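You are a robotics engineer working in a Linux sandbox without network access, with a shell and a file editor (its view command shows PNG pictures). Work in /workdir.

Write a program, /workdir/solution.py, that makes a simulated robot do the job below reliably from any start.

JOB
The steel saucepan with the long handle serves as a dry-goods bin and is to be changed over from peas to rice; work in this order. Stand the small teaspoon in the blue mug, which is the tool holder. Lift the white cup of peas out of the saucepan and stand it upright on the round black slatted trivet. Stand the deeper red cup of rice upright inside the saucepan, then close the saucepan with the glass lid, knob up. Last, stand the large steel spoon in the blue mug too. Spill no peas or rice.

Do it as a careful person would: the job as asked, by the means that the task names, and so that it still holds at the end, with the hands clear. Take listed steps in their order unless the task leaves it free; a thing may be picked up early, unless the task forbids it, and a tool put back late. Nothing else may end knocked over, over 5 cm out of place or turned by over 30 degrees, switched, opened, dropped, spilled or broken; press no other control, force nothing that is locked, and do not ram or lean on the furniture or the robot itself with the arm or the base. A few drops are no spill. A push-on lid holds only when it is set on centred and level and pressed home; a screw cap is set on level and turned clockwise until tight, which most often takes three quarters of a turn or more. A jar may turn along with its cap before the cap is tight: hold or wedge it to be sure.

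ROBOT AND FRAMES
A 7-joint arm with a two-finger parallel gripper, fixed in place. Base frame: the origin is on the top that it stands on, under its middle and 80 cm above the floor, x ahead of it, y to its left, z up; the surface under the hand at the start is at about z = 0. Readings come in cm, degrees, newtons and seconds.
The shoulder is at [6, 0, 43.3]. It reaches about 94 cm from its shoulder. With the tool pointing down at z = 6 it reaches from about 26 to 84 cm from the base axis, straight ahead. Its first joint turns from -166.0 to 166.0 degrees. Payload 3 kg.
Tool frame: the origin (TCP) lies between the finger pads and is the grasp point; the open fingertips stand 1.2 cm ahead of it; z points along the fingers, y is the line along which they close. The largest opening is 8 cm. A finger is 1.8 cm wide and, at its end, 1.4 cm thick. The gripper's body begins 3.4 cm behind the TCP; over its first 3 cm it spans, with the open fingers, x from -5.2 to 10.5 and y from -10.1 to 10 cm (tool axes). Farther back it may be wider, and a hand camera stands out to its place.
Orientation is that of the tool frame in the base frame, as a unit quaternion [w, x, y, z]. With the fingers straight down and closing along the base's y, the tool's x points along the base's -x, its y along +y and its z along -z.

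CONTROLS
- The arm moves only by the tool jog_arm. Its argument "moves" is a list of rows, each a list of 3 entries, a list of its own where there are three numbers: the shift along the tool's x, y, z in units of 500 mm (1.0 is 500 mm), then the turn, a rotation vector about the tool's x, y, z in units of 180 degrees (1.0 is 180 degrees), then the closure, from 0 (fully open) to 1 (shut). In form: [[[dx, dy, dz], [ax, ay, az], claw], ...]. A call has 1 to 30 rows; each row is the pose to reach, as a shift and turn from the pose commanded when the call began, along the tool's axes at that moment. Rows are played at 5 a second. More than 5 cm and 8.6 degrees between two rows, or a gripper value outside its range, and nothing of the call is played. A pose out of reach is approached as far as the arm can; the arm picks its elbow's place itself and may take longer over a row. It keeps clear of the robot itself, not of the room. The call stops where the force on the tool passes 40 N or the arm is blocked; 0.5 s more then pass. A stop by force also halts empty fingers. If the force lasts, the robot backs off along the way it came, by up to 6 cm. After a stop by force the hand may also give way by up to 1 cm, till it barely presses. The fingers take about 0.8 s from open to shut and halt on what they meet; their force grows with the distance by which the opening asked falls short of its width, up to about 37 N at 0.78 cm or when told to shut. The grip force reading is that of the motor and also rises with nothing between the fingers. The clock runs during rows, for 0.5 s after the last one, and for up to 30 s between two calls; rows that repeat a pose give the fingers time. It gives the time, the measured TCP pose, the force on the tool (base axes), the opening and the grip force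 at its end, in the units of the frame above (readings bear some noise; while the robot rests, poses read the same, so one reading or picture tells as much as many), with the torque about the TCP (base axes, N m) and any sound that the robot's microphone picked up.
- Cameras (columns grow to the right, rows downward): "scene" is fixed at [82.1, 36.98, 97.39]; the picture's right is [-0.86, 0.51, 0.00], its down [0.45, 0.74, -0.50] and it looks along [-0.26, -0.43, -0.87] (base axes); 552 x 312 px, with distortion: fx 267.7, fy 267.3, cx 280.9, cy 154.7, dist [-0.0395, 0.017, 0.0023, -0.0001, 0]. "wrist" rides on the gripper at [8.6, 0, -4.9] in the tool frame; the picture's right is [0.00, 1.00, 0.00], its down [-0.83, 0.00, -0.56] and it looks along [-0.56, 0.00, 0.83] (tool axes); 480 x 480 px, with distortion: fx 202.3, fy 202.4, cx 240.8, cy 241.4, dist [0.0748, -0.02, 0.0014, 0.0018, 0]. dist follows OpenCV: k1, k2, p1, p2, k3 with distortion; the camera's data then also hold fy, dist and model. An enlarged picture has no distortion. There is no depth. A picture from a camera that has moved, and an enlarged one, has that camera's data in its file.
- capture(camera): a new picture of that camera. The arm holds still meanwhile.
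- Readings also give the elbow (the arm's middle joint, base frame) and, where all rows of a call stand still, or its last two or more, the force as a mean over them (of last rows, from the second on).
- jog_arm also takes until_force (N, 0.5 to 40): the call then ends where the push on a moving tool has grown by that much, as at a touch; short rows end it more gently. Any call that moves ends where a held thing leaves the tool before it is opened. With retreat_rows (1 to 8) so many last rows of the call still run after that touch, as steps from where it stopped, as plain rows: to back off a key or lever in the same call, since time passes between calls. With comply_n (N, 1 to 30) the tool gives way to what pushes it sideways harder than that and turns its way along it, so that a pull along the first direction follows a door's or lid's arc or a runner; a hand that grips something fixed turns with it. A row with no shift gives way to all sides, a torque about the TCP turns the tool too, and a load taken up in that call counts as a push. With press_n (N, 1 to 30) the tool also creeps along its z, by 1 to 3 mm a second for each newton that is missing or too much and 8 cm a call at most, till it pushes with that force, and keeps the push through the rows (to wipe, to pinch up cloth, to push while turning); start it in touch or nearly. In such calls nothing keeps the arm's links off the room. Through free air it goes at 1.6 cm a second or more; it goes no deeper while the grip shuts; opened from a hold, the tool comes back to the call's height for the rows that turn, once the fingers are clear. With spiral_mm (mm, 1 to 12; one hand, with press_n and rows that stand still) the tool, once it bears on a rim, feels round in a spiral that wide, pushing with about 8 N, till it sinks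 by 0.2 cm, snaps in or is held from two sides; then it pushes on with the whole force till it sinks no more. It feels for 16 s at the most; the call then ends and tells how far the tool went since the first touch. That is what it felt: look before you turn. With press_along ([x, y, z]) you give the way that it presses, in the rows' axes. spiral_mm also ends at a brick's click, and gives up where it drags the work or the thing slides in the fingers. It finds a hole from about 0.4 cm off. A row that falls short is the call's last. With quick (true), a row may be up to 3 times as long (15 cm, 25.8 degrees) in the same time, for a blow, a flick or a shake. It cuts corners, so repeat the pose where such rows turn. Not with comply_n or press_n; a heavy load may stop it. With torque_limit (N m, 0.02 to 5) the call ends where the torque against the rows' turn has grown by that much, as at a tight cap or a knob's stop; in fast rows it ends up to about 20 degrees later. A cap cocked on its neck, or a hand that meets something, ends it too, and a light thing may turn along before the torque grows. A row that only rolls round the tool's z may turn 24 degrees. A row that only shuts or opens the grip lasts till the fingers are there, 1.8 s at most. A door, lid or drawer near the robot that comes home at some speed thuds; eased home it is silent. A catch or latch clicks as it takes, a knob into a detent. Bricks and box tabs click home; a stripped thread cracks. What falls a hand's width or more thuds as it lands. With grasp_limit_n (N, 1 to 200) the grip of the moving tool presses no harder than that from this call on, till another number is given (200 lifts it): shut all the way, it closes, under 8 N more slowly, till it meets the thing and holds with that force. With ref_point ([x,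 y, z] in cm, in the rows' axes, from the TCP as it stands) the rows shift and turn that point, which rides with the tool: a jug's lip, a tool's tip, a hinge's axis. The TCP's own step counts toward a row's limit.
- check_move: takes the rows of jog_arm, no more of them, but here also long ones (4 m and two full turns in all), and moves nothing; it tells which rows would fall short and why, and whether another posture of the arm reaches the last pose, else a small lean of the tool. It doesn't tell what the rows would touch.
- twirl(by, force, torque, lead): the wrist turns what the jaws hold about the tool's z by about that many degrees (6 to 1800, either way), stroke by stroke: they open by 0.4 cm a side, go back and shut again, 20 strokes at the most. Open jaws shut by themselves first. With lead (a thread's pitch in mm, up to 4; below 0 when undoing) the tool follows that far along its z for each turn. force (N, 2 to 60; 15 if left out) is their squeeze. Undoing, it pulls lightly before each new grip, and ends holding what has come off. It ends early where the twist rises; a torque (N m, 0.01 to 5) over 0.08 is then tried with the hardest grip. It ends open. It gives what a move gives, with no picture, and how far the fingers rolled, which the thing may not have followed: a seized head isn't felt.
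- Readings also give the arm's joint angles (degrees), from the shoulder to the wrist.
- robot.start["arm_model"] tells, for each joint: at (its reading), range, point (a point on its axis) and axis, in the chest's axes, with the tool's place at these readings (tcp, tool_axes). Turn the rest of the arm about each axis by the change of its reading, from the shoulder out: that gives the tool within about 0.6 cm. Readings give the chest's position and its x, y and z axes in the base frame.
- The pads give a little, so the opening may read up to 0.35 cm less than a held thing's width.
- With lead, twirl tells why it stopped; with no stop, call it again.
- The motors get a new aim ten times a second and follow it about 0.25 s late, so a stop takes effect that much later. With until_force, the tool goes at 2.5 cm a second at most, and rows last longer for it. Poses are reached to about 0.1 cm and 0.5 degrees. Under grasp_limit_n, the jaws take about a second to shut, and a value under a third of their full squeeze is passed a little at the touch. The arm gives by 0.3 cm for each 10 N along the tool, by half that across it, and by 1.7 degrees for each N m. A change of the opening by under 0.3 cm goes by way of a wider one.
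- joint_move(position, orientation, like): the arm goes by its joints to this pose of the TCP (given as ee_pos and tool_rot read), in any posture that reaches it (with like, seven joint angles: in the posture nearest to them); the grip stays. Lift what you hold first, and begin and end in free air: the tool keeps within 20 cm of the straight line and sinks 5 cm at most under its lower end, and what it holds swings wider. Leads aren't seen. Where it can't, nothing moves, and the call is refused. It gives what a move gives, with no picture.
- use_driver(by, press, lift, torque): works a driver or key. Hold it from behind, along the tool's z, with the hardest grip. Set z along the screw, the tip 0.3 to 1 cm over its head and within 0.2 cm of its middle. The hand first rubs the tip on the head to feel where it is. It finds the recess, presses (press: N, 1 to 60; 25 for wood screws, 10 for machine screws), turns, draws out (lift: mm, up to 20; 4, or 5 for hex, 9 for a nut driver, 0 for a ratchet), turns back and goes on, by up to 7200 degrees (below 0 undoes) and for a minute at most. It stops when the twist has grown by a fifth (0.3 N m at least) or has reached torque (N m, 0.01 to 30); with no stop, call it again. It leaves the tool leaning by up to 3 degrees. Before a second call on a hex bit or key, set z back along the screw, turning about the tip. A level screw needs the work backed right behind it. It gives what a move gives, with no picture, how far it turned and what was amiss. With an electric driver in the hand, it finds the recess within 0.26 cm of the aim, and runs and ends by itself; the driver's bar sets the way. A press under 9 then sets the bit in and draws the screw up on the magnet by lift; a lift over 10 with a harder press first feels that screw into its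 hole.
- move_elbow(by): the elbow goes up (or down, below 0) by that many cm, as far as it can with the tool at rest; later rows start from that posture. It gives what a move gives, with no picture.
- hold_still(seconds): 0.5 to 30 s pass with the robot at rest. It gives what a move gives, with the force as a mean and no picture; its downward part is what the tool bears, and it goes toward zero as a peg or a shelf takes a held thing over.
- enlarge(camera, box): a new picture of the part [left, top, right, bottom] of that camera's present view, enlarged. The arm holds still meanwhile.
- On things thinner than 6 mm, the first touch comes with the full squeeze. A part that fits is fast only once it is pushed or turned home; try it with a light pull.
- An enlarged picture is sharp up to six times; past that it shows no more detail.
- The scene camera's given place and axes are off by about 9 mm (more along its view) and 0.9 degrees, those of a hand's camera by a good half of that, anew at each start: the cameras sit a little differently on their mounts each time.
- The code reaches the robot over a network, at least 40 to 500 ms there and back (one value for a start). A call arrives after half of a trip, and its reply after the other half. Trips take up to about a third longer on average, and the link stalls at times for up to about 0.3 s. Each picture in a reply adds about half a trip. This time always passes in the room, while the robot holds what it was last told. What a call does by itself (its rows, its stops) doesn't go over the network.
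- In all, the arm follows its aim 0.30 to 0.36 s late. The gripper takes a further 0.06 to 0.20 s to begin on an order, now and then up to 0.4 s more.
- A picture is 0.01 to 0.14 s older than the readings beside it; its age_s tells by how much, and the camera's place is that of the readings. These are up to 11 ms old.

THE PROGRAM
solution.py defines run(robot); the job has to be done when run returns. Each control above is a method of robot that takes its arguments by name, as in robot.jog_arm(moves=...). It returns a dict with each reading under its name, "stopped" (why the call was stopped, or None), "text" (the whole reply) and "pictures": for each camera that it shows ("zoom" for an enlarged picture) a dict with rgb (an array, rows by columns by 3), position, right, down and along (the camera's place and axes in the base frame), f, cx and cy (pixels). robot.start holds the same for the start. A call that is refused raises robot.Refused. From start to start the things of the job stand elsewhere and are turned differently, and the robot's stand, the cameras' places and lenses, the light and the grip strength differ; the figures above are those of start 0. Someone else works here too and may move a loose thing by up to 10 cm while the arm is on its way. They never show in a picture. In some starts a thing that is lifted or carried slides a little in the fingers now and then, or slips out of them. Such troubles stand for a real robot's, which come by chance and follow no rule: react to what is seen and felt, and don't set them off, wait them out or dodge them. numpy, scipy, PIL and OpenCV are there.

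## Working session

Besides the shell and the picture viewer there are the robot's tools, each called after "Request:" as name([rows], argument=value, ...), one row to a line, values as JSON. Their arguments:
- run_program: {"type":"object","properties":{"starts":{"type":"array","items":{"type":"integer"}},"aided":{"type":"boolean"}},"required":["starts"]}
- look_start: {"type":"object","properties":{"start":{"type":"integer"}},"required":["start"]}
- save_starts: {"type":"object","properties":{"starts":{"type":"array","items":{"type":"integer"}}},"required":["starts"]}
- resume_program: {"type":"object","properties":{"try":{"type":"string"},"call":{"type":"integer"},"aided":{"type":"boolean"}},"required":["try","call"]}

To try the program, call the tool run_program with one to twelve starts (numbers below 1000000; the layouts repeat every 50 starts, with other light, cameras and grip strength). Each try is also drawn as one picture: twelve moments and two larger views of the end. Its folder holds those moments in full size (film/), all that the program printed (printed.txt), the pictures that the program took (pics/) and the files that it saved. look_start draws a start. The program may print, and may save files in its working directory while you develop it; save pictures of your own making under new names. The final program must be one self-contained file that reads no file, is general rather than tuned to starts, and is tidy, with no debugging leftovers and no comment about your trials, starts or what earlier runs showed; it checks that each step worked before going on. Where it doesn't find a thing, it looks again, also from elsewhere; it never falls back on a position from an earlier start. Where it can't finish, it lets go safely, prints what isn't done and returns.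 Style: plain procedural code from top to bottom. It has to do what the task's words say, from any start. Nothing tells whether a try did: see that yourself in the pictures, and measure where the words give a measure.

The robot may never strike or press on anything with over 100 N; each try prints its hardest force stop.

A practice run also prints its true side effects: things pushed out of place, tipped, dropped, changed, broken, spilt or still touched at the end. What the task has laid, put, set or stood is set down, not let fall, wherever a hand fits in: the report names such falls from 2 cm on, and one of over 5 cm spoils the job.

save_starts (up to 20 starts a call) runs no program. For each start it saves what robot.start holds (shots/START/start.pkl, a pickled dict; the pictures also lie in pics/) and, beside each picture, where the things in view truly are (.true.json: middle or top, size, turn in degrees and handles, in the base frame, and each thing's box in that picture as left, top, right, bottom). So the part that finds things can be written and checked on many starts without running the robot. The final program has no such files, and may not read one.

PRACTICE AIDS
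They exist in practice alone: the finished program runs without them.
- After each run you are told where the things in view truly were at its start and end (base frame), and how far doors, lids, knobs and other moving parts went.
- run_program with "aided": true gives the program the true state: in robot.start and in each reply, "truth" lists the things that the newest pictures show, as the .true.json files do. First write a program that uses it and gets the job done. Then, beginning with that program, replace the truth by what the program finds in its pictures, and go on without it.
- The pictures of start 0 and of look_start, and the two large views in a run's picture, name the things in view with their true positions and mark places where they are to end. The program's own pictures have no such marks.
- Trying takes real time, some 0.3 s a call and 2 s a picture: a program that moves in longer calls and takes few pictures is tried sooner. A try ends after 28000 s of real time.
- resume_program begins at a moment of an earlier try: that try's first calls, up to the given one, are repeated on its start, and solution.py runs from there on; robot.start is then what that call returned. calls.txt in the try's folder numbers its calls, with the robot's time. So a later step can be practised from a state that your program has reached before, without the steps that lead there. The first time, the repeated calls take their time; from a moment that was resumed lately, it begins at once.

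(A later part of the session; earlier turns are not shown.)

Request:
run_program(starts=[5,3,7,8,9,10], aided=true)

```text
start 5: the program ran to its end; ended at 531 s after 297 calls; force stops 0; side effects: none; picture: runs/055_start5/film.png
truly, at the start (base frame, cm): teaspoon middle [84.1, 4.9, 0.7], turned 88.0 degrees; mug middle [85.0, -22.8, 4.8], turned -90.0 degrees; cup of peas middle [67.0, -19.0, 4.3], turned 180.0 degrees; trivet middle [33.8, -7.7, 0.9], turned -8.0 degrees; cup of rice middle [49.4, -26.3, 4.3], turned 153.0 degrees; saucepan middle [67.0, -27.4, 4.9], turned -90.0 degrees; saucepan lid middle [115.3, 2.8, 2.9], turned 55.0 degrees; spoon middle [69.7, -0.1, 0.9], turned 180.0 degrees; quail egg middle [27.2, -40.8, 18.1], turned -32.0 degrees; quail egg middle [29.7, -42.7, 18.5], turned -31.0 degrees; aluminium pot middle [25.0, -41.5, 18.4], turned 180.0 degrees; quail egg middle [24.4, -41.9, 17.7], turned 29.0 degrees; quail egg middle [27.0, -43.7, 17.5], turned -151.0 degrees; skimmer middle [16.3, -38.5, 24.2], turned 149.0 degrees; quail egg middle [26.8, -45.9, 20.0], turned 25.0 degrees; left burner knob middle [25.0, -18.9, 5.1], turned to 0.0 degrees (shut 0.0, open 160.0)
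truly, at the end (base frame, cm): teaspoon middle [82.2, -20.4, 7.5], turned -17.0 degrees; mug middle [85.0, -22.8, 4.8], turned -90.0 degrees; cup of peas middle [33.9, -7.7, 5.6], turned -180.0 degrees; trivet middle [33.8, -7.7, 0.9], turned -8.0 degrees; cup of rice middle [66.8, -19.0, 4.8], turned 167.0 degrees; saucepan middle [67.0, -27.3, 4.9], turned -90.0 degrees; saucepan lid middle [115.3, 2.8, 2.9], turned 55.0 degrees; spoon middle [69.7, -0.1, 0.9], turned 180.0 degrees
truly, parts that move: left burner knob turns from 0 (shut) to 160 (open) degrees: 0 at the start, 0 to 0 on the way, 0 at the end
Trouble: the hand finds no way to the large spoon.
Trouble: the hand finds no way to the large spoon.
Trouble: the hand finds no way to the large spoon.
Trouble: the hand finds no way to the large spoon.
Trouble: the hand finds no way to the large spoon.
Trouble: the hand finds no way to the large spoon.
Trouble: the hand finds no way to the large spoon.
Trouble: the hand finds no way to the large spoon.
Trouble: the hand finds no way to the large spoon.
Trouble: the hand finds no way to the large spoon.
Trouble: the hand finds no way to the large spoon.
Trouble: the hand finds no way to the large spoon.
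Trouble: the hand finds no way to the large spoon.
Trouble: the hand finds no way to the large spoon.
Not done: lid onto the saucepan, large spoon into the mug.

start 3: the program ran to its end; ended at 367 s after 190 calls; force stops 1, the hardest at 40 N; side effects: none; picture: runs/055_start3/film.png
truly, at the start (base frame, cm): teaspoon middle [74.0, 3.0, 0.7], turned 180.0 degrees; mug middle [80.0, -22.8, 4.8], turned -90.0 degrees; cup of peas middle [62.0, -19.0, 4.3], turned 180.0 degrees; trivet middle [25.9, 2.2, 0.9], turned -112.0 degrees; cup of rice middle [44.2, -11.2, 4.3], turned 85.0 degrees; saucepan middle [62.0, -27.3, 4.9], turned -90.0 degrees; saucepan lid middle [96.3, 1.9, 2.9], turned -113.0 degrees; spoon middle [61.3, 2.1, 0.9], turned -75.0 degrees
truly, at the end (base frame, cm): teaspoon middle [77.6, -20.3, 7.2], turned -17.0 degrees; mug middle [80.0, -22.8, 4.8], turned -90.0 degrees; cup of peas middle [26.0, 2.2, 5.6], turned 135.0 degrees; trivet middle [25.9, 2.2, 0.9], turned -112.0 degrees; cup of rice middle [61.9, -18.9, 4.8], turned 84.0 degrees; saucepan middle [62.0, -27.3, 4.9], turned -90.0 degrees; saucepan lid middle [61.9, -19.3, 12.0], turned -113.0 degrees; spoon middle [77.5, -20.5, 9.4], turned -15.0 degrees; garlic bulb middle [93.0, -21.0, 4.4], turned -160.0 degrees; mortar middle [80.0, -38.0, 4.3], turned 180.0 degrees; carrot middle [103.0, -31.0, 3.4], turned -172.0 degrees; wooden board middle [103.0, -25.0, 0.9], turned -178.0 degrees; peeled quail egg middle [93.8, -43.3, 1.7], turned 0.0 degrees; steel bowl middle [70.0, -52.0, 4.3], turned 180.0 degrees; peeled quail egg middle [93.8, -46.8, 1.7], turned -17.0 degrees; peeled quail egg middle [98.2, -43.3, 1.7], turned -162.0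 degrees
truly, parts that move: left pot cupboard door turns from 0 (shut) to 108 (open) degrees: 0 at the start, 0 to 0 on the way, 0 at the end; right pot cupboard door turns from 0 (shut) to 108 (open) degrees: 0 at the start, 0 to 0 on the way, 0 at the end; left burner knob turns from 0 (shut) to 160 (open) degrees: 0 at the start, 0 to 0 on the way, 0 at the end; top counter unit drawer slides from 0 (shut) to 475 (open) mm: 0 at the start, 0 to 0 on the way, 0 at the end

start 7: the program ran to its end; ended at 635 s after 313 calls; force stops 0; side effects: none; picture: runs/055_start7/film.png
truly, at the start (base frame, cm): teaspoon middle [70.3, 9.3, 0.7], turned -149.0 degrees; mug middle [77.5, -21.0, 4.8], turned -103.0 degrees; cup of peas middle [62.0, -19.0, 4.3], turned 180.0 degrees; trivet middle [27.1, 7.4, 0.9], turned -179.0 degrees; cup of rice middle [45.2, -20.5, 4.3], turned 5.0 degrees; saucepan middle [62.0, -27.3, 4.9], turned -90.0 degrees; saucepan lid middle [102.5, 0.3, 2.9], turned -13.0 degrees; spoon middle [64.7, -0.1, 0.9], turned 180.0 degrees; quail egg middle [24.7, -42.7, 18.5], turned -31.0 degrees; quail egg middle [22.2, -40.8, 18.1], turned -32.0 degrees; quail egg middle [23.9, -46.0, 18.0], turned -51.0 degrees; quail egg middle [21.8, -45.9, 20.0], turned 25.0 degrees; aluminium pot middle [20.0, -41.5, 18.4], turned 180.0 degrees; quail egg middle [22.0, -43.7, 17.5], turned -151.0 degrees; quail egg middle [19.6, -44.6, 19.0], turned -111.0 degrees; quail egg middle [21.7, -47.9, 18.0], turned -132.0 degrees
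truly, at the end (base frame, cm): teaspoon middle [75.3, -18.5, 7.4], turned -16.0 degrees; mug middle [77.5, -21.0, 4.8], turned -103.0 degrees; cup of peas middle [27.2, 7.4, 5.6], turned -16.0 degrees; trivet middle [27.1, 7.4, 0.9], turned -179.0 degrees; cup of rice middle [61.9, -19.1, 4.8], turned 18.0 degrees; saucepan middle [62.0, -27.3, 4.9], turned -90.0 degrees; saucepan lid middle [61.9, -19.1, 12.0], turned 38.0 degrees; spoon middle [75.6, -18.6, 9.5], turned -15.0 degrees; garlic bulb middle [93.0, -21.0, 4.4], turned -160.0 degrees; mortar middle [80.0, -38.0, 4.3], turned 180.0 degrees; carrot middle [103.0, -31.0, 3.4], turned -172.0 degrees; wooden board middle [103.0, -25.0, 0.9], turned -178.0 degrees; peeled quail egg middle [93.8, -43.3, 1.7], turned 0.0 degrees; steel bowl middle [70.0, -52.0, 4.3], turned 180.0 degrees; peeled quail egg middle [93.8, -46.8, 1.7], turned -17.0 degrees; peeled quail egg middle [98.2, -43.3, 1.7], turned -162.0 degrees
truly, parts that move: right pot cupboard door turns from 0 (shut) to 108 (open) degrees: 0 at the start, 0 to 0 on the way, 0 at the end; left pot cupboard door turns from 0 (shut) to 108 (open) degrees: 0 at the start, 0 to 0 on the way, 0 at the end; left burner knob turns from 0 (shut) to 160 (open) degrees: 0 at the start, 0 to 0 on the way, 0 at the end; top counter unit drawer slides from 0 (shut) to 475 (open) mm: 0 at the start, 0 to 0 on the way, 0 at the end
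Trouble: the hand finds no way to the large spoon.
Trouble: the hand finds no way to the large spoon.
Trouble: the hand finds no way to the large spoon.
Trouble: the hand finds no way to the large spoon.

start 8: the program ran to its end; ended at 581 s after 305 calls; force stops 1, the hardest at 40 N; side effects: none; picture: runs/055_start8/film.png
truly, at the start (base frame, cm): teaspoon middle [73.3, -1.5, 0.7], turned 92.0 degrees; mug middle [73.2, -19.3, 4.8], turned -73.0 degrees; cup of peas middle [57.0, -19.0, 4.3], turned 180.0 degrees; trivet middle [29.6, 1.5, 0.9], turned 174.0 degrees; cup of rice middle [41.3, -26.4, 4.3], turned 81.0 degrees; saucepan middle [57.0, -27.3, 4.9], turned -90.0 degrees; saucepan lid middle [93.5, 0.9, 2.9], turned -155.0 degrees; spoon middle [51.5, -1.4, 0.9], turned -21.0 degrees; quail egg middle [19.7, -42.7, 18.5], turned -31.0 degrees
truly, at the end (base frame, cm): teaspoon middle [71.3, -15.2, 7.5], turned -60.0 degrees; mug middle [73.2, -19.3, 4.8], turned -73.0 degrees; cup of peas middle [29.5, 1.5, 5.6], turned -46.0 degrees; trivet middle [29.6, 1.5, 0.9], turned 174.0 degrees; cup of rice middle [56.9, -19.1, 4.8], turned 95.0 degrees; saucepan middle [57.0, -27.3, 4.9], turned -90.0 degrees; saucepan lid middle [56.9, -19.0, 12.0], turned -129.0 degrees; spoon middle [70.5, -16.8, 8.5], turned -18.0 degrees; garlic bulb middle [88.0, -21.0, 4.4], turned -160.0 degrees; mortar middle [75.0, -38.0, 4.3], turned 180.0 degrees; carrot middle [98.0, -31.0, 3.4], turned -172.0 degrees; wooden board middle [98.0, -25.0, 0.9], turned -178.0 degrees; peeled quail egg middle [88.8, -43.3, 1.7], turned 0.0 degrees; steel bowl middle [65.0, -52.0, 4.3], turned 180.0 degrees; peeled quail egg middle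 [88.8, -46.8, 1.7], turned -17.0 degrees; peeled quail egg middle [93.2, -43.3, 1.7], turned -162.0 degrees
truly, parts that move: left burner knob turns from 0 (shut) to 160 (open) degrees: 0 at the start, 0 to 0 on the way, 0 at the end; top counter unit drawer slides from 0 (shut) to 475 (open) mm: 0 at the start, 0 to 0 on the way, 0 at the end; left pot cupboard door turns from 0 (shut) to 108 (open) degrees: 0 at the start, 0 to 0 on the way, 0 at the end; right pot cupboard door turns from 0 (shut) to 108 (open) degrees: 0 at the start, 0 to 0 on the way, 0 at the end
Trouble: the lid has moved.

start 9: the program ran to its end; ended at 437 s after 217 calls; force stops 0; side effects: none; picture: runs/055_start9/film.png
truly, at the start (base frame, cm): teaspoon middle [69.3, 5.9, 0.7], turned 62.0 degrees; mug middle [75.0, -22.8, 4.8], turned -90.0 degrees; cup of peas middle [57.0, -19.0, 4.3], turned 180.0 degrees; trivet middle [40.0, 3.0, 0.9], turned 180.0 degrees; cup of rice middle [39.3, -18.4, 4.3], turned -130.0 degrees; saucepan middle [57.0, -27.3, 4.9], turned -90.0 degrees; saucepan lid middle [89.3, 1.6, 2.9], turned -174.0 degrees; spoon middle [55.2, 2.9, 0.9], turned 78.0 degrees
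truly, at the end (base frame, cm): teaspoon middle [72.2, -20.2, 7.5], turned -18.0 degrees; mug middle [75.0, -22.8, 4.8], turned -90.0 degrees; cup of peas middle [40.1, 3.1, 5.6], turned 177.0 degrees; trivet middle [40.0, 3.0, 0.9], turned 180.0 degrees; cup of rice middle [56.8, -18.9, 4.8], turned -115.0 degrees; saucepan middle [57.0, -27.3, 4.9], turned -90.0 degrees; saucepan lid middle [57.1, -19.0, 12.0], turned -174.0 degrees; spoon middle [78.4, -22.0, 9.1], turned 163.0 degrees; garlic bulb middle [88.0, -21.0, 4.4], turned -160.0 degrees; mortar middle [75.0, -38.0, 4.3], turned 180.0 degrees; carrot middle [98.0, -31.0, 3.4], turned -172.0 degrees; wooden board middle [98.0, -25.0, 0.9], turned -178.0 degrees; peeled quail egg middle [88.8, -43.3, 1.7], turned 0.0 degrees; peeled quail egg middle [93.2, -43.3, 1.7], turned -162.0 degrees; peeled quail egg middle [88.8, -46.8, 1.7], turned -17.0 degrees; steel bowl middle [65.0, -52.0, 4.3], turned 180.0 degrees
truly, parts that move: right pot cupboard door turns from 0 (shut) to 108 (open) degrees: 0 at the start, 0 to 0 on the way, 0 at the end; left pot cupboard door turns from 0 (shut) to 108 (open) degrees: 0 at the start, 0 to 0 on the way, 0 at the end; left burner knob turns from 0 (shut) to 160 (open) degrees: 0 at the start, 0 to 0 on the way, 0 at the end
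Trouble: the teaspoon slipped out of the fingers.

start 10: the program ran to its end; ended at 507 s after 227 calls; force stops 0; side effects: none; picture: runs/055_start10/film.png
truly, at the start (base frame, cm): teaspoon middle [81.6, -0.4, 0.7], turned -116.0 degrees; mug middle [68.0, -22.0, 4.8], turned 93.0 degrees; cup of peas middle [52.0, -19.0, 4.3], turned 180.0 degrees; trivet middle [26.8, 1.4, 0.9], turned 151.0 degrees; cup of rice middle [34.4, -20.6, 4.3], turned 69.0 degrees; saucepan middle [52.0, -27.3, 4.9], turned -90.0 degrees; saucepan lid middle [99.1, 5.1, 2.9], turned 170.0 degrees; spoon middle [60.1, -4.8, 0.9], turned 11.0 degrees; quail egg middle [11.8, -45.9, 20.0], turned 25.0 degrees; aluminium pot middle [10.0, -41.5, 18.4], turned 180.0 degrees; quail egg middle [9.6, -44.5, 19.0], turned -111.0 degrees; quail egg middle [7.8, -46.3, 20.3], turned -171.0 degrees; quail egg middle [7.1, -44.4, 18.3], turned 93.0 degrees; skimmer middle [1.3, -38.5, 24.2], turned 149.0 degrees; pan support middle [8.7, -41.5, 11.0], turned 180.0 degrees
truly, at the end (base frame, cm): teaspoon middle [68.7, -21.3, 7.4], turned -111.0 degrees; mug middle [68.0, -22.0, 4.8], turned 93.0 degrees; cup of peas middle [27.0, 1.3, 5.6], turned 135.0 degrees; trivet middle [26.8, 1.4, 0.9], turned 151.0 degrees; cup of rice middle [52.0, -19.1, 4.8], turned 84.0 degrees; saucepan middle [52.0, -27.3, 4.9], turned -90.0 degrees; saucepan lid middle [51.8, -19.2, 12.0], turned 154.0 degrees; spoon middle [68.0, -23.8, 10.1], turned -21.0 degrees; mortar middle [70.0, -38.0, 4.3], turned 180.0 degrees; garlic bulb middle [83.0, -21.0, 4.4], turned -160.0 degrees; carrot middle [93.0, -31.0, 3.4], turned -172.0 degrees; steel bowl middle [60.0, -52.0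, 4.3], turned 180.0 degrees; peeled quail egg middle [83.8, -43.3, 1.7], turned 0.0 degrees; wooden board middle [93.0, -25.0, 0.9], turned -178.0 degrees; peeled quail egg middle [83.8, -46.8, 1.7], turned -17.0 degrees; peeled quail egg middle [88.2, -43.3, 1.7], turned -162.0 degrees
truly, parts that move: left pot cupboard door turns from 0 (shut) to 108 (open) degrees: 0 at the start, 0 to 0 on the way, 0 at the end; left burner knob turns from 0 (shut) to 160 (open) degrees: 0 at the start, 0 to 0 on the way, 0 at the end; right pot cupboard door turns from 0 (shut) to 108 (open) degrees: 0 at the start, 0 to 0 on the way, 0 at the end
```

```bash
cd /workdir; ls; ls runs | tail -20; wc -l dev/parts/*
```

```text
__pycache__
dev
log.txt
pics
runs
shots
solution.py
start0
049_start31
050_start0
050_start12
050_start20
050_start23
050_start4
050_start6
051_start12
051_start14
051_start27
051_start5
052_start5
053_start35
054_start21
055_start10
055_start3
055_start5
055_start7
055_start8
055_start9
  123 dev/parts/1_geometry.py
  160 dev/parts/2_vision.py
  211 dev/parts/3_arm.py
  170 dev/parts/4_find.py
  379 dev/parts/5_skills.py
  118 dev/parts/6_walk.py
   79 dev/parts/7_run.py
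 1240 total
```

```bash
cd /workdir; cat dev/parts/1_geometry.py dev/parts/2_vision.py
```

```text
"""Change a saucepan over from peas to rice.

Lengths are in cm, angles in degrees, forces in N. A tool pose is [x, y, z, yaw, lean, roll]: the tool points down
with its camera opposite to the bearing of the yaw; the lean swings its fingers towards that bearing, the roll to
the left of it. The spot of a thing is [x, y, z of its foot, yaw].
"""
from collections import namedtuple
from itertools import product
from types import SimpleNamespace

import cv2
import numpy as np
from scipy.optimize import least_squares
from scipy.spatial.transform import Rotation


class Trouble(Exception):
    """A step of the job could not be done."""


# ---------------------------------------------------------------- geometry

DOWN = np.diag([-1.0, 1.0, -1.0])
UP = np.array([0.0, 0.0, 1.0])


def unit(angle):
    """The level unit vector(s) of that bearing."""
    angle = np.radians(angle)
    return np.stack([np.cos(angle), np.sin(angle), np.zeros_like(angle)], -1)


def bearing(vector):
    return np.degrees(np.arctan2(vector[..., 1], vector[..., 0]))


def span(vector):
    """The level length of the vector(s)."""
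    return np.hypot(vector[..., 0], vector[..., 1])


def wrap(angle):
    return (angle + 180.0) % 360.0 - 180.0


def turning(axis, angle):
    return Rotation.from_rotvec(np.multiply(axis, angle), degrees=True).as_matrix()


def pose(place, yaw, lean=0.0, roll=0.0):
    return np.array([*place[:3], yaw, lean, roll], float)


def shifted(tool, shift):
    return tool + np.r_[shift, 0.0, 0.0, 0.0]


def axes(tool):
    """The tool's x, y and z axes as the columns of a matrix."""
    return turning(UP, tool[3]) @ turning([tool[5], -tool[4], 0.0], 1.0) @ DOWN


def pose_with_axes(place, frame, yaw_near):
    toward, tilt = bearing(frame[:, 2]), np.degrees(np.arccos(np.clip(-frame[2, 2], -1, 1)))
    yaw = bearing(turning(unit(toward + 90), tilt) @ frame @ DOWN[0])
    return pose(place, yaw_near + wrap(yaw - yaw_near), *tilt * unit(toward - yaw)[:2])


def placed(points, spots):
    """Points of a thing in the base frame, for one spot or for each of several."""
    spots = np.asarray(spots, float)[..., None, :]
    ahead, left = unit(spots[..., 3]), unit(spots[..., 3] + 90)
    return spots[..., :3] + points[:, :1] * ahead + points[:, 1:2] * left + points[:, 2:] * UP


def ring(radius, height, count=72):
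    return radius * unit(np.linspace(0, 360, count + 1)) + height * UP


def subdivided(points, parts):
    steps = np.linspace(0, len(points) - 1, parts * (len(points) - 1) + 1)
    return np.stack([np.interp(steps, np.arange(len(points)), column) for column in np.transpose(points)], -1)


# ---------------------------------------------------------------- the things of the job

SPOON_SIDE = np.array([(-9.5, 0, 0.2), (-9.4, 0.4, 0.2), (-9, 0.62, 0.2), (-7.5, 0.63, 0.15), (-6, 0.62, 0.3),
                       (-4, 0.56, 0.6), (-2, 0.47, 0.95), (0, 0.38, 1.35), (2, 0.34, 1.6), (3.3, 0.45, 1.45),
                       (4, 1.35, 1.4), (5, 1.87, 1.4), (6.2, 2.02, 1.4), (7.5, 1.8, 1.38), (8.6, 1.25, 1.35),
                       (9.3, 0.6, 1.35), (9.47, 0, 1.35)])
SPOON_EDGE = subdivided(np.vstack([SPOON_SIDE, SPOON_SIDE[-2::-1] * [1, -1, 1]]), 3)
SPOON_SCALE = {"large spoon": 1.0, "teaspoon": 0.74}
OUTLINES = {
    "pea cup": [ring(4.85, 7.4)],
    "rice cup": [ring(4.55, 8.5)],
    "mug": [ring(3.95, 9.5)],
    "saucepan": [ring(8.95, 9.2)],
    "lid": [ring(9.05, 1.0), ring(7.85, 1.0)],
    "trivet": [ring(8.95, 1.6), ring(8.2, 1.7)],
    "large spoon": [SPOON_EDGE],
    "teaspoon": [SPOON_EDGE * SPOON_SCALE["teaspoon"]],
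}
MUG_HANDLE = np.array([(5.6, 0, 7.9), (6.6, 0, 7.3), (7.2, 0, 6.2), (7.2, 0, 5), (6.6, 0, 3.8)])
COLOUR_CHANNEL = {"rice cup": 0, "pea cup": 1, "mug": 2}

# The room that each thing takes, as upright cylinders: x, y, top, radius.
SPOON_BULK = np.array([(-8.8, 0, 0.3, 0.7), (-7, 0, 0.3, 0.7), (-5, 0, 0.5, 0.7), (-3, 0, 0.9, 0.7), (-1, 0, 1.3, 0.7),
                       (1, 0, 1.6, 0.7), (3, 0, 1.8, 0.7), (5.5, 0, 1.5, 2), (7.5, 0, 1.5, 2)])
BULK = {
    "pea cup": np.array([(0, 0, 7.5, 4.8)]),
    "rice cup": np.array([(0, 0, 8.5, 4.5)]),
    "mug": np.array([(0, 0, 9.5, 4), (5.8, 0, 8.6, 2.4)]),
    "saucepan": np.array([(0, 0, 9.3, 9)]),
    "lid": np.array([(0, 0, 1.4, 9), (0, 0, 2.1, 7), (0, 0, 2.7, 5.5), (0, 0, 3.1, 4), (0, 0, 5.8, 2)]),
    "trivet": np.array([(0, 0, 1.8, 9)]),
    "large spoon": SPOON_BULK,
    "teaspoon": SPOON_BULK * SPOON_SCALE["teaspoon"],
}
PAN_FLOOR, TRIVET_TOP, LID_SEAT, MUG_FLOOR = 0.5, 1.8, 9.1, 0.7
CUP_WALLS = {"pea cup": (4.5, 6.9, 8.0), "rice cup": (4.2, 7.5, 6.5)}    # radius, height and slope where it is pinched
KNOB_HEIGHT = 5.0
GRIP_WIDTHS = {"pea cup": (0.06, 1.2), "rice cup": (0.06, 1.2), "lid": (1.5, 4.6),
               "large spoon": (0.45, 4.3), "teaspoon": (0.45, 1.3)}


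# ---------------------------------------------------------------- vision

CELL = 0.25


def mounted(view, mount):
    """Set the view's camera to its given place and axes, corrected by the mount's shift and turn."""
    given = np.stack([view.given["right"], view.given["down"], view.given["along"]], 1)
    view.place = view.given["position"] + given @ mount[:3]
    view.axes = given @ turning(mount[3:], 1.0)
    return view


def read_view(picture, mount):
    """A picture with its edges (strength, at twice the angle of the normal) and its red, green and blue parts."""
    rgb = cv2.GaussianBlur(picture["rgb"].astype(np.float32), (0, 0), 0.7)
    tone = 2 * np.sqrt(rgb + 4)
    slope = cv2.Sobel(tone, -1, 1, 0) + 1j * cv2.Sobel(tone, -1, 0, 1)
    size = np.sqrt(np.mean(abs(slope) ** 2, 2)) + 1e-6
    edges = np.mean(slope ** 2, 2) / (size * (size + 6))
    others = np.maximum(np.roll(rgb, 1, 2), np.roll(rgb, 2, 2))
    colours = rgb > np.float32([1.7, 1.2, 1.4]) * others + 4
    layers = np.dstack([edges.real, edges.imag, np.ones_like(size)]).astype(np.float32)
    layers[440:] = 0    # the gripper's own body
    return mounted(SimpleNamespace(given=picture, layers=layers, colours=colours.astype(np.float32)), mount)


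def pixels(view, points):
    """Where points show in the picture, as column + i * row."""
    seen = (points - view.place) @ view.axes
    x, y = (np.clip(seen[..., k] / np.maximum(seen[..., 2], 1e-3), -1.4, 1.4) for k in (0, 1))
    lens = view.given
    k1, k2, p1, p2, k3 = lens["dist"]
    r = x * x + y * y
    swell = 1 + r * (k1 + r * (k2 + r * k3))
    return (lens["cx"] + lens["f"] * (x * swell + 2 * p1 * x * y + p2 * (r + 2 * x * x))
            + 1j * (lens["cy"] + lens["fy"] * (y * swell + 2 * p2 * x * y + p1 * (r + 2 * y * y))))


def blank_out(view, image, points):
    """Clear the part of one of a view's images that a body with these corners covers."""
    at = pixels(view, points)
    cv2.fillConvexPoly(image, cv2.convexHull(np.int32([at.real, at.imag]).T.copy()), 0)
    return image


def sample(image, at):
    return cv2.remap(image, at.real.astype(np.float32), at.imag.astype(np.float32), cv2.INTER_LINEAR)


def agreement(views, curves):
    """How well curves (each: trials x points x 3) run along the pictures' edges, from -1 to 1 for each trial."""
    total = count = full = 0
    for view, curve in product(views, curves):
        at = pixels(view, curve)
        found = sample(view.layers, (at[:, 1:] + at[:, :-1]) / 2)
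        normal = -np.exp(2j * np.angle(np.diff(at)))
        total = total + np.sum(found[..., 0] * normal.real + found[..., 1] * normal.imag, 1)
        count = count + np.sum(found[..., 2], 1)
        full += at.shape[1]
    return total / np.maximum(count, 0.6 * full)


def climb(views, curves_of, start, steps, first=3):
    """The parameters near start whose curves agree best with the views, and that agreement."""
    best = np.array(start, float)
    for scale, count in ((1, first), (0.5, 2), (0.25, 2), (0.12, 2)):
        offsets = product(*[np.arange(-count, count + 1) * step * scale if step else [0] for step in steps])
        trials = best + np.array(list(offsets))
        scores = agreement(views, curves_of(trials))
        best = trials[scores.argmax()]
    return best, scores.max()


def refine(views, name, spot, first=3):
    steps = (0.2, 0.2, 0, 1.5 if name in SPOON_SCALE else 0)
    return climb(views, lambda spots: [placed(curve, spots) for curve in OUTLINES[name]], spot, steps, first)


def level_grid(centre, half, height):
    ticks = np.arange(-round(half / CELL), round(half / CELL) + 1) * CELL
    return np.stack(np.broadcast_arrays(centre[0] + ticks, centre[1] + ticks[:, None], height), -1)


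def edges_from_above(views, grid):
    """The edges of all views, laid onto a level grid."""
    total = count = 0
    for view in views:
        at = pixels(view, grid)
        found = sample(view.layers, at)
        normal = np.sqrt(found[..., 0] + 1j * found[..., 1])
        per_y, per_x = np.gradient(at)
        level = np.arctan2((normal.conj() * per_y).real, (normal.conj() * per_x).real)
        total = total + abs(normal) ** 2 * np.exp(2j * level)
        count = count + found[..., 2]
    field = total / np.maximum(count, 0.6 * len(views))
    return cv2.GaussianBlur(np.dstack([field.real, field.imag]).astype(np.float32), (0, 0), 0.7)


def colour_share(views, name, grid):
    """How much of the thing's colour the views show around each cell of the grid."""
    share = np.mean([sample(view.colours, pixels(view, grid))[..., COLOUR_CHANNEL[name]] for view in views], 0)
    return cv2.GaussianBlur(share, (0, 0), 4 / CELL)


def search(views, name, around, half, taken=()):
    """The best spot for a thing within half of a spot, and its agreement; taken lists (place, radius) to leave out."""
    curves = OUTLINES[name]
    rim = int(span(curves[0]).max() / CELL) + 2
    grid = level_grid(around, half + rim * CELL, around[2] + curves[0][:, 2].mean())
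    field = edges_from_above(views, grid)
    for place, radius in taken:
        field[span(grid - place[:3]) < radius] = 0
    grid = grid[rim:-rim, rim:-rim]
    scores, yaws = np.full(grid.shape[:2], -1, np.float32), np.zeros(grid.shape[:2])
    for yaw in range(0, 360, 4) if name in SPOON_SCALE else [around[3]]:
        stencil = np.zeros((2 * rim + 1, 2 * rim + 1, 2), np.float32)
        for curve in curves:
            curve = placed(curve, [0, 0, 0, yaw])
            column, row = np.rint((curve[1:, :2] + curve[:-1, :2]).T / 2 / CELL).astype(int) + rim
            np.add.at(stencil, (row, column), -unit(2 * bearing(np.diff(curve, axis=0)))[:, :2] / len(curve))
        match = cv2.matchTemplate(field, stencil, cv2.TM_CCORR) / len(curves)
        yaws[match > scores] = yaw
        scores = np.maximum(scores, match)
    if name in COLOUR_CHANNEL:
        scores *= np.minimum(1, colour_share(views, name, grid - 4 * UP) / 0.1)
    fits = []
    for _ in range(4):
        cell = np.unravel_index(scores.argmax(), scores.shape)
        if scores[cell] > 0.1 or not fits:
            fits.append(refine(views, name, [*grid[cell][:2], around[2], yaws[cell]]))
        scores[span(grid - grid[cell]) < 1.5] = -1
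    return max(fits, key=lambda fit: fit[1])


def calibrate(views, spots, mount, first):
    """The mount of the hand camera with which all views see the round things at the same spots."""
    sightings = []
    for view, (index, name) in product(views, enumerate(spots)):
        spot, score = refine([view], name, spots[name], first)
        if score > 0.45:
            height = spot[2] + OUTLINES[name][0][0, 2]
            sightings.append((view, index, height, pixels(view, np.r_[spot[:2], height])))

    def misses(guess):
        for view in views:
            mounted(view, guess[:6])
        centres = guess[6:].reshape(-1, 2)
        off = np.array([pixels(view, np.r_[centres[k], height]) - at for view, k, height, at in sightings])
        return np.r_[off.real, off.imag, 0.3 * guess[:6]]

    guess = np.r_[mount, np.ravel([spot[:2] for spot in spots.values()])]
    for tolerance in (2.0, 0.5):
        guess = least_squares(misses, guess, loss="cauchy", f_scale=tolerance).x
    misses(guess)
    for spot, centre in zip(spots.values(), guess[6:].reshape(-1, 2)):
        spot[:2] = centre
    return guess[:6]
```

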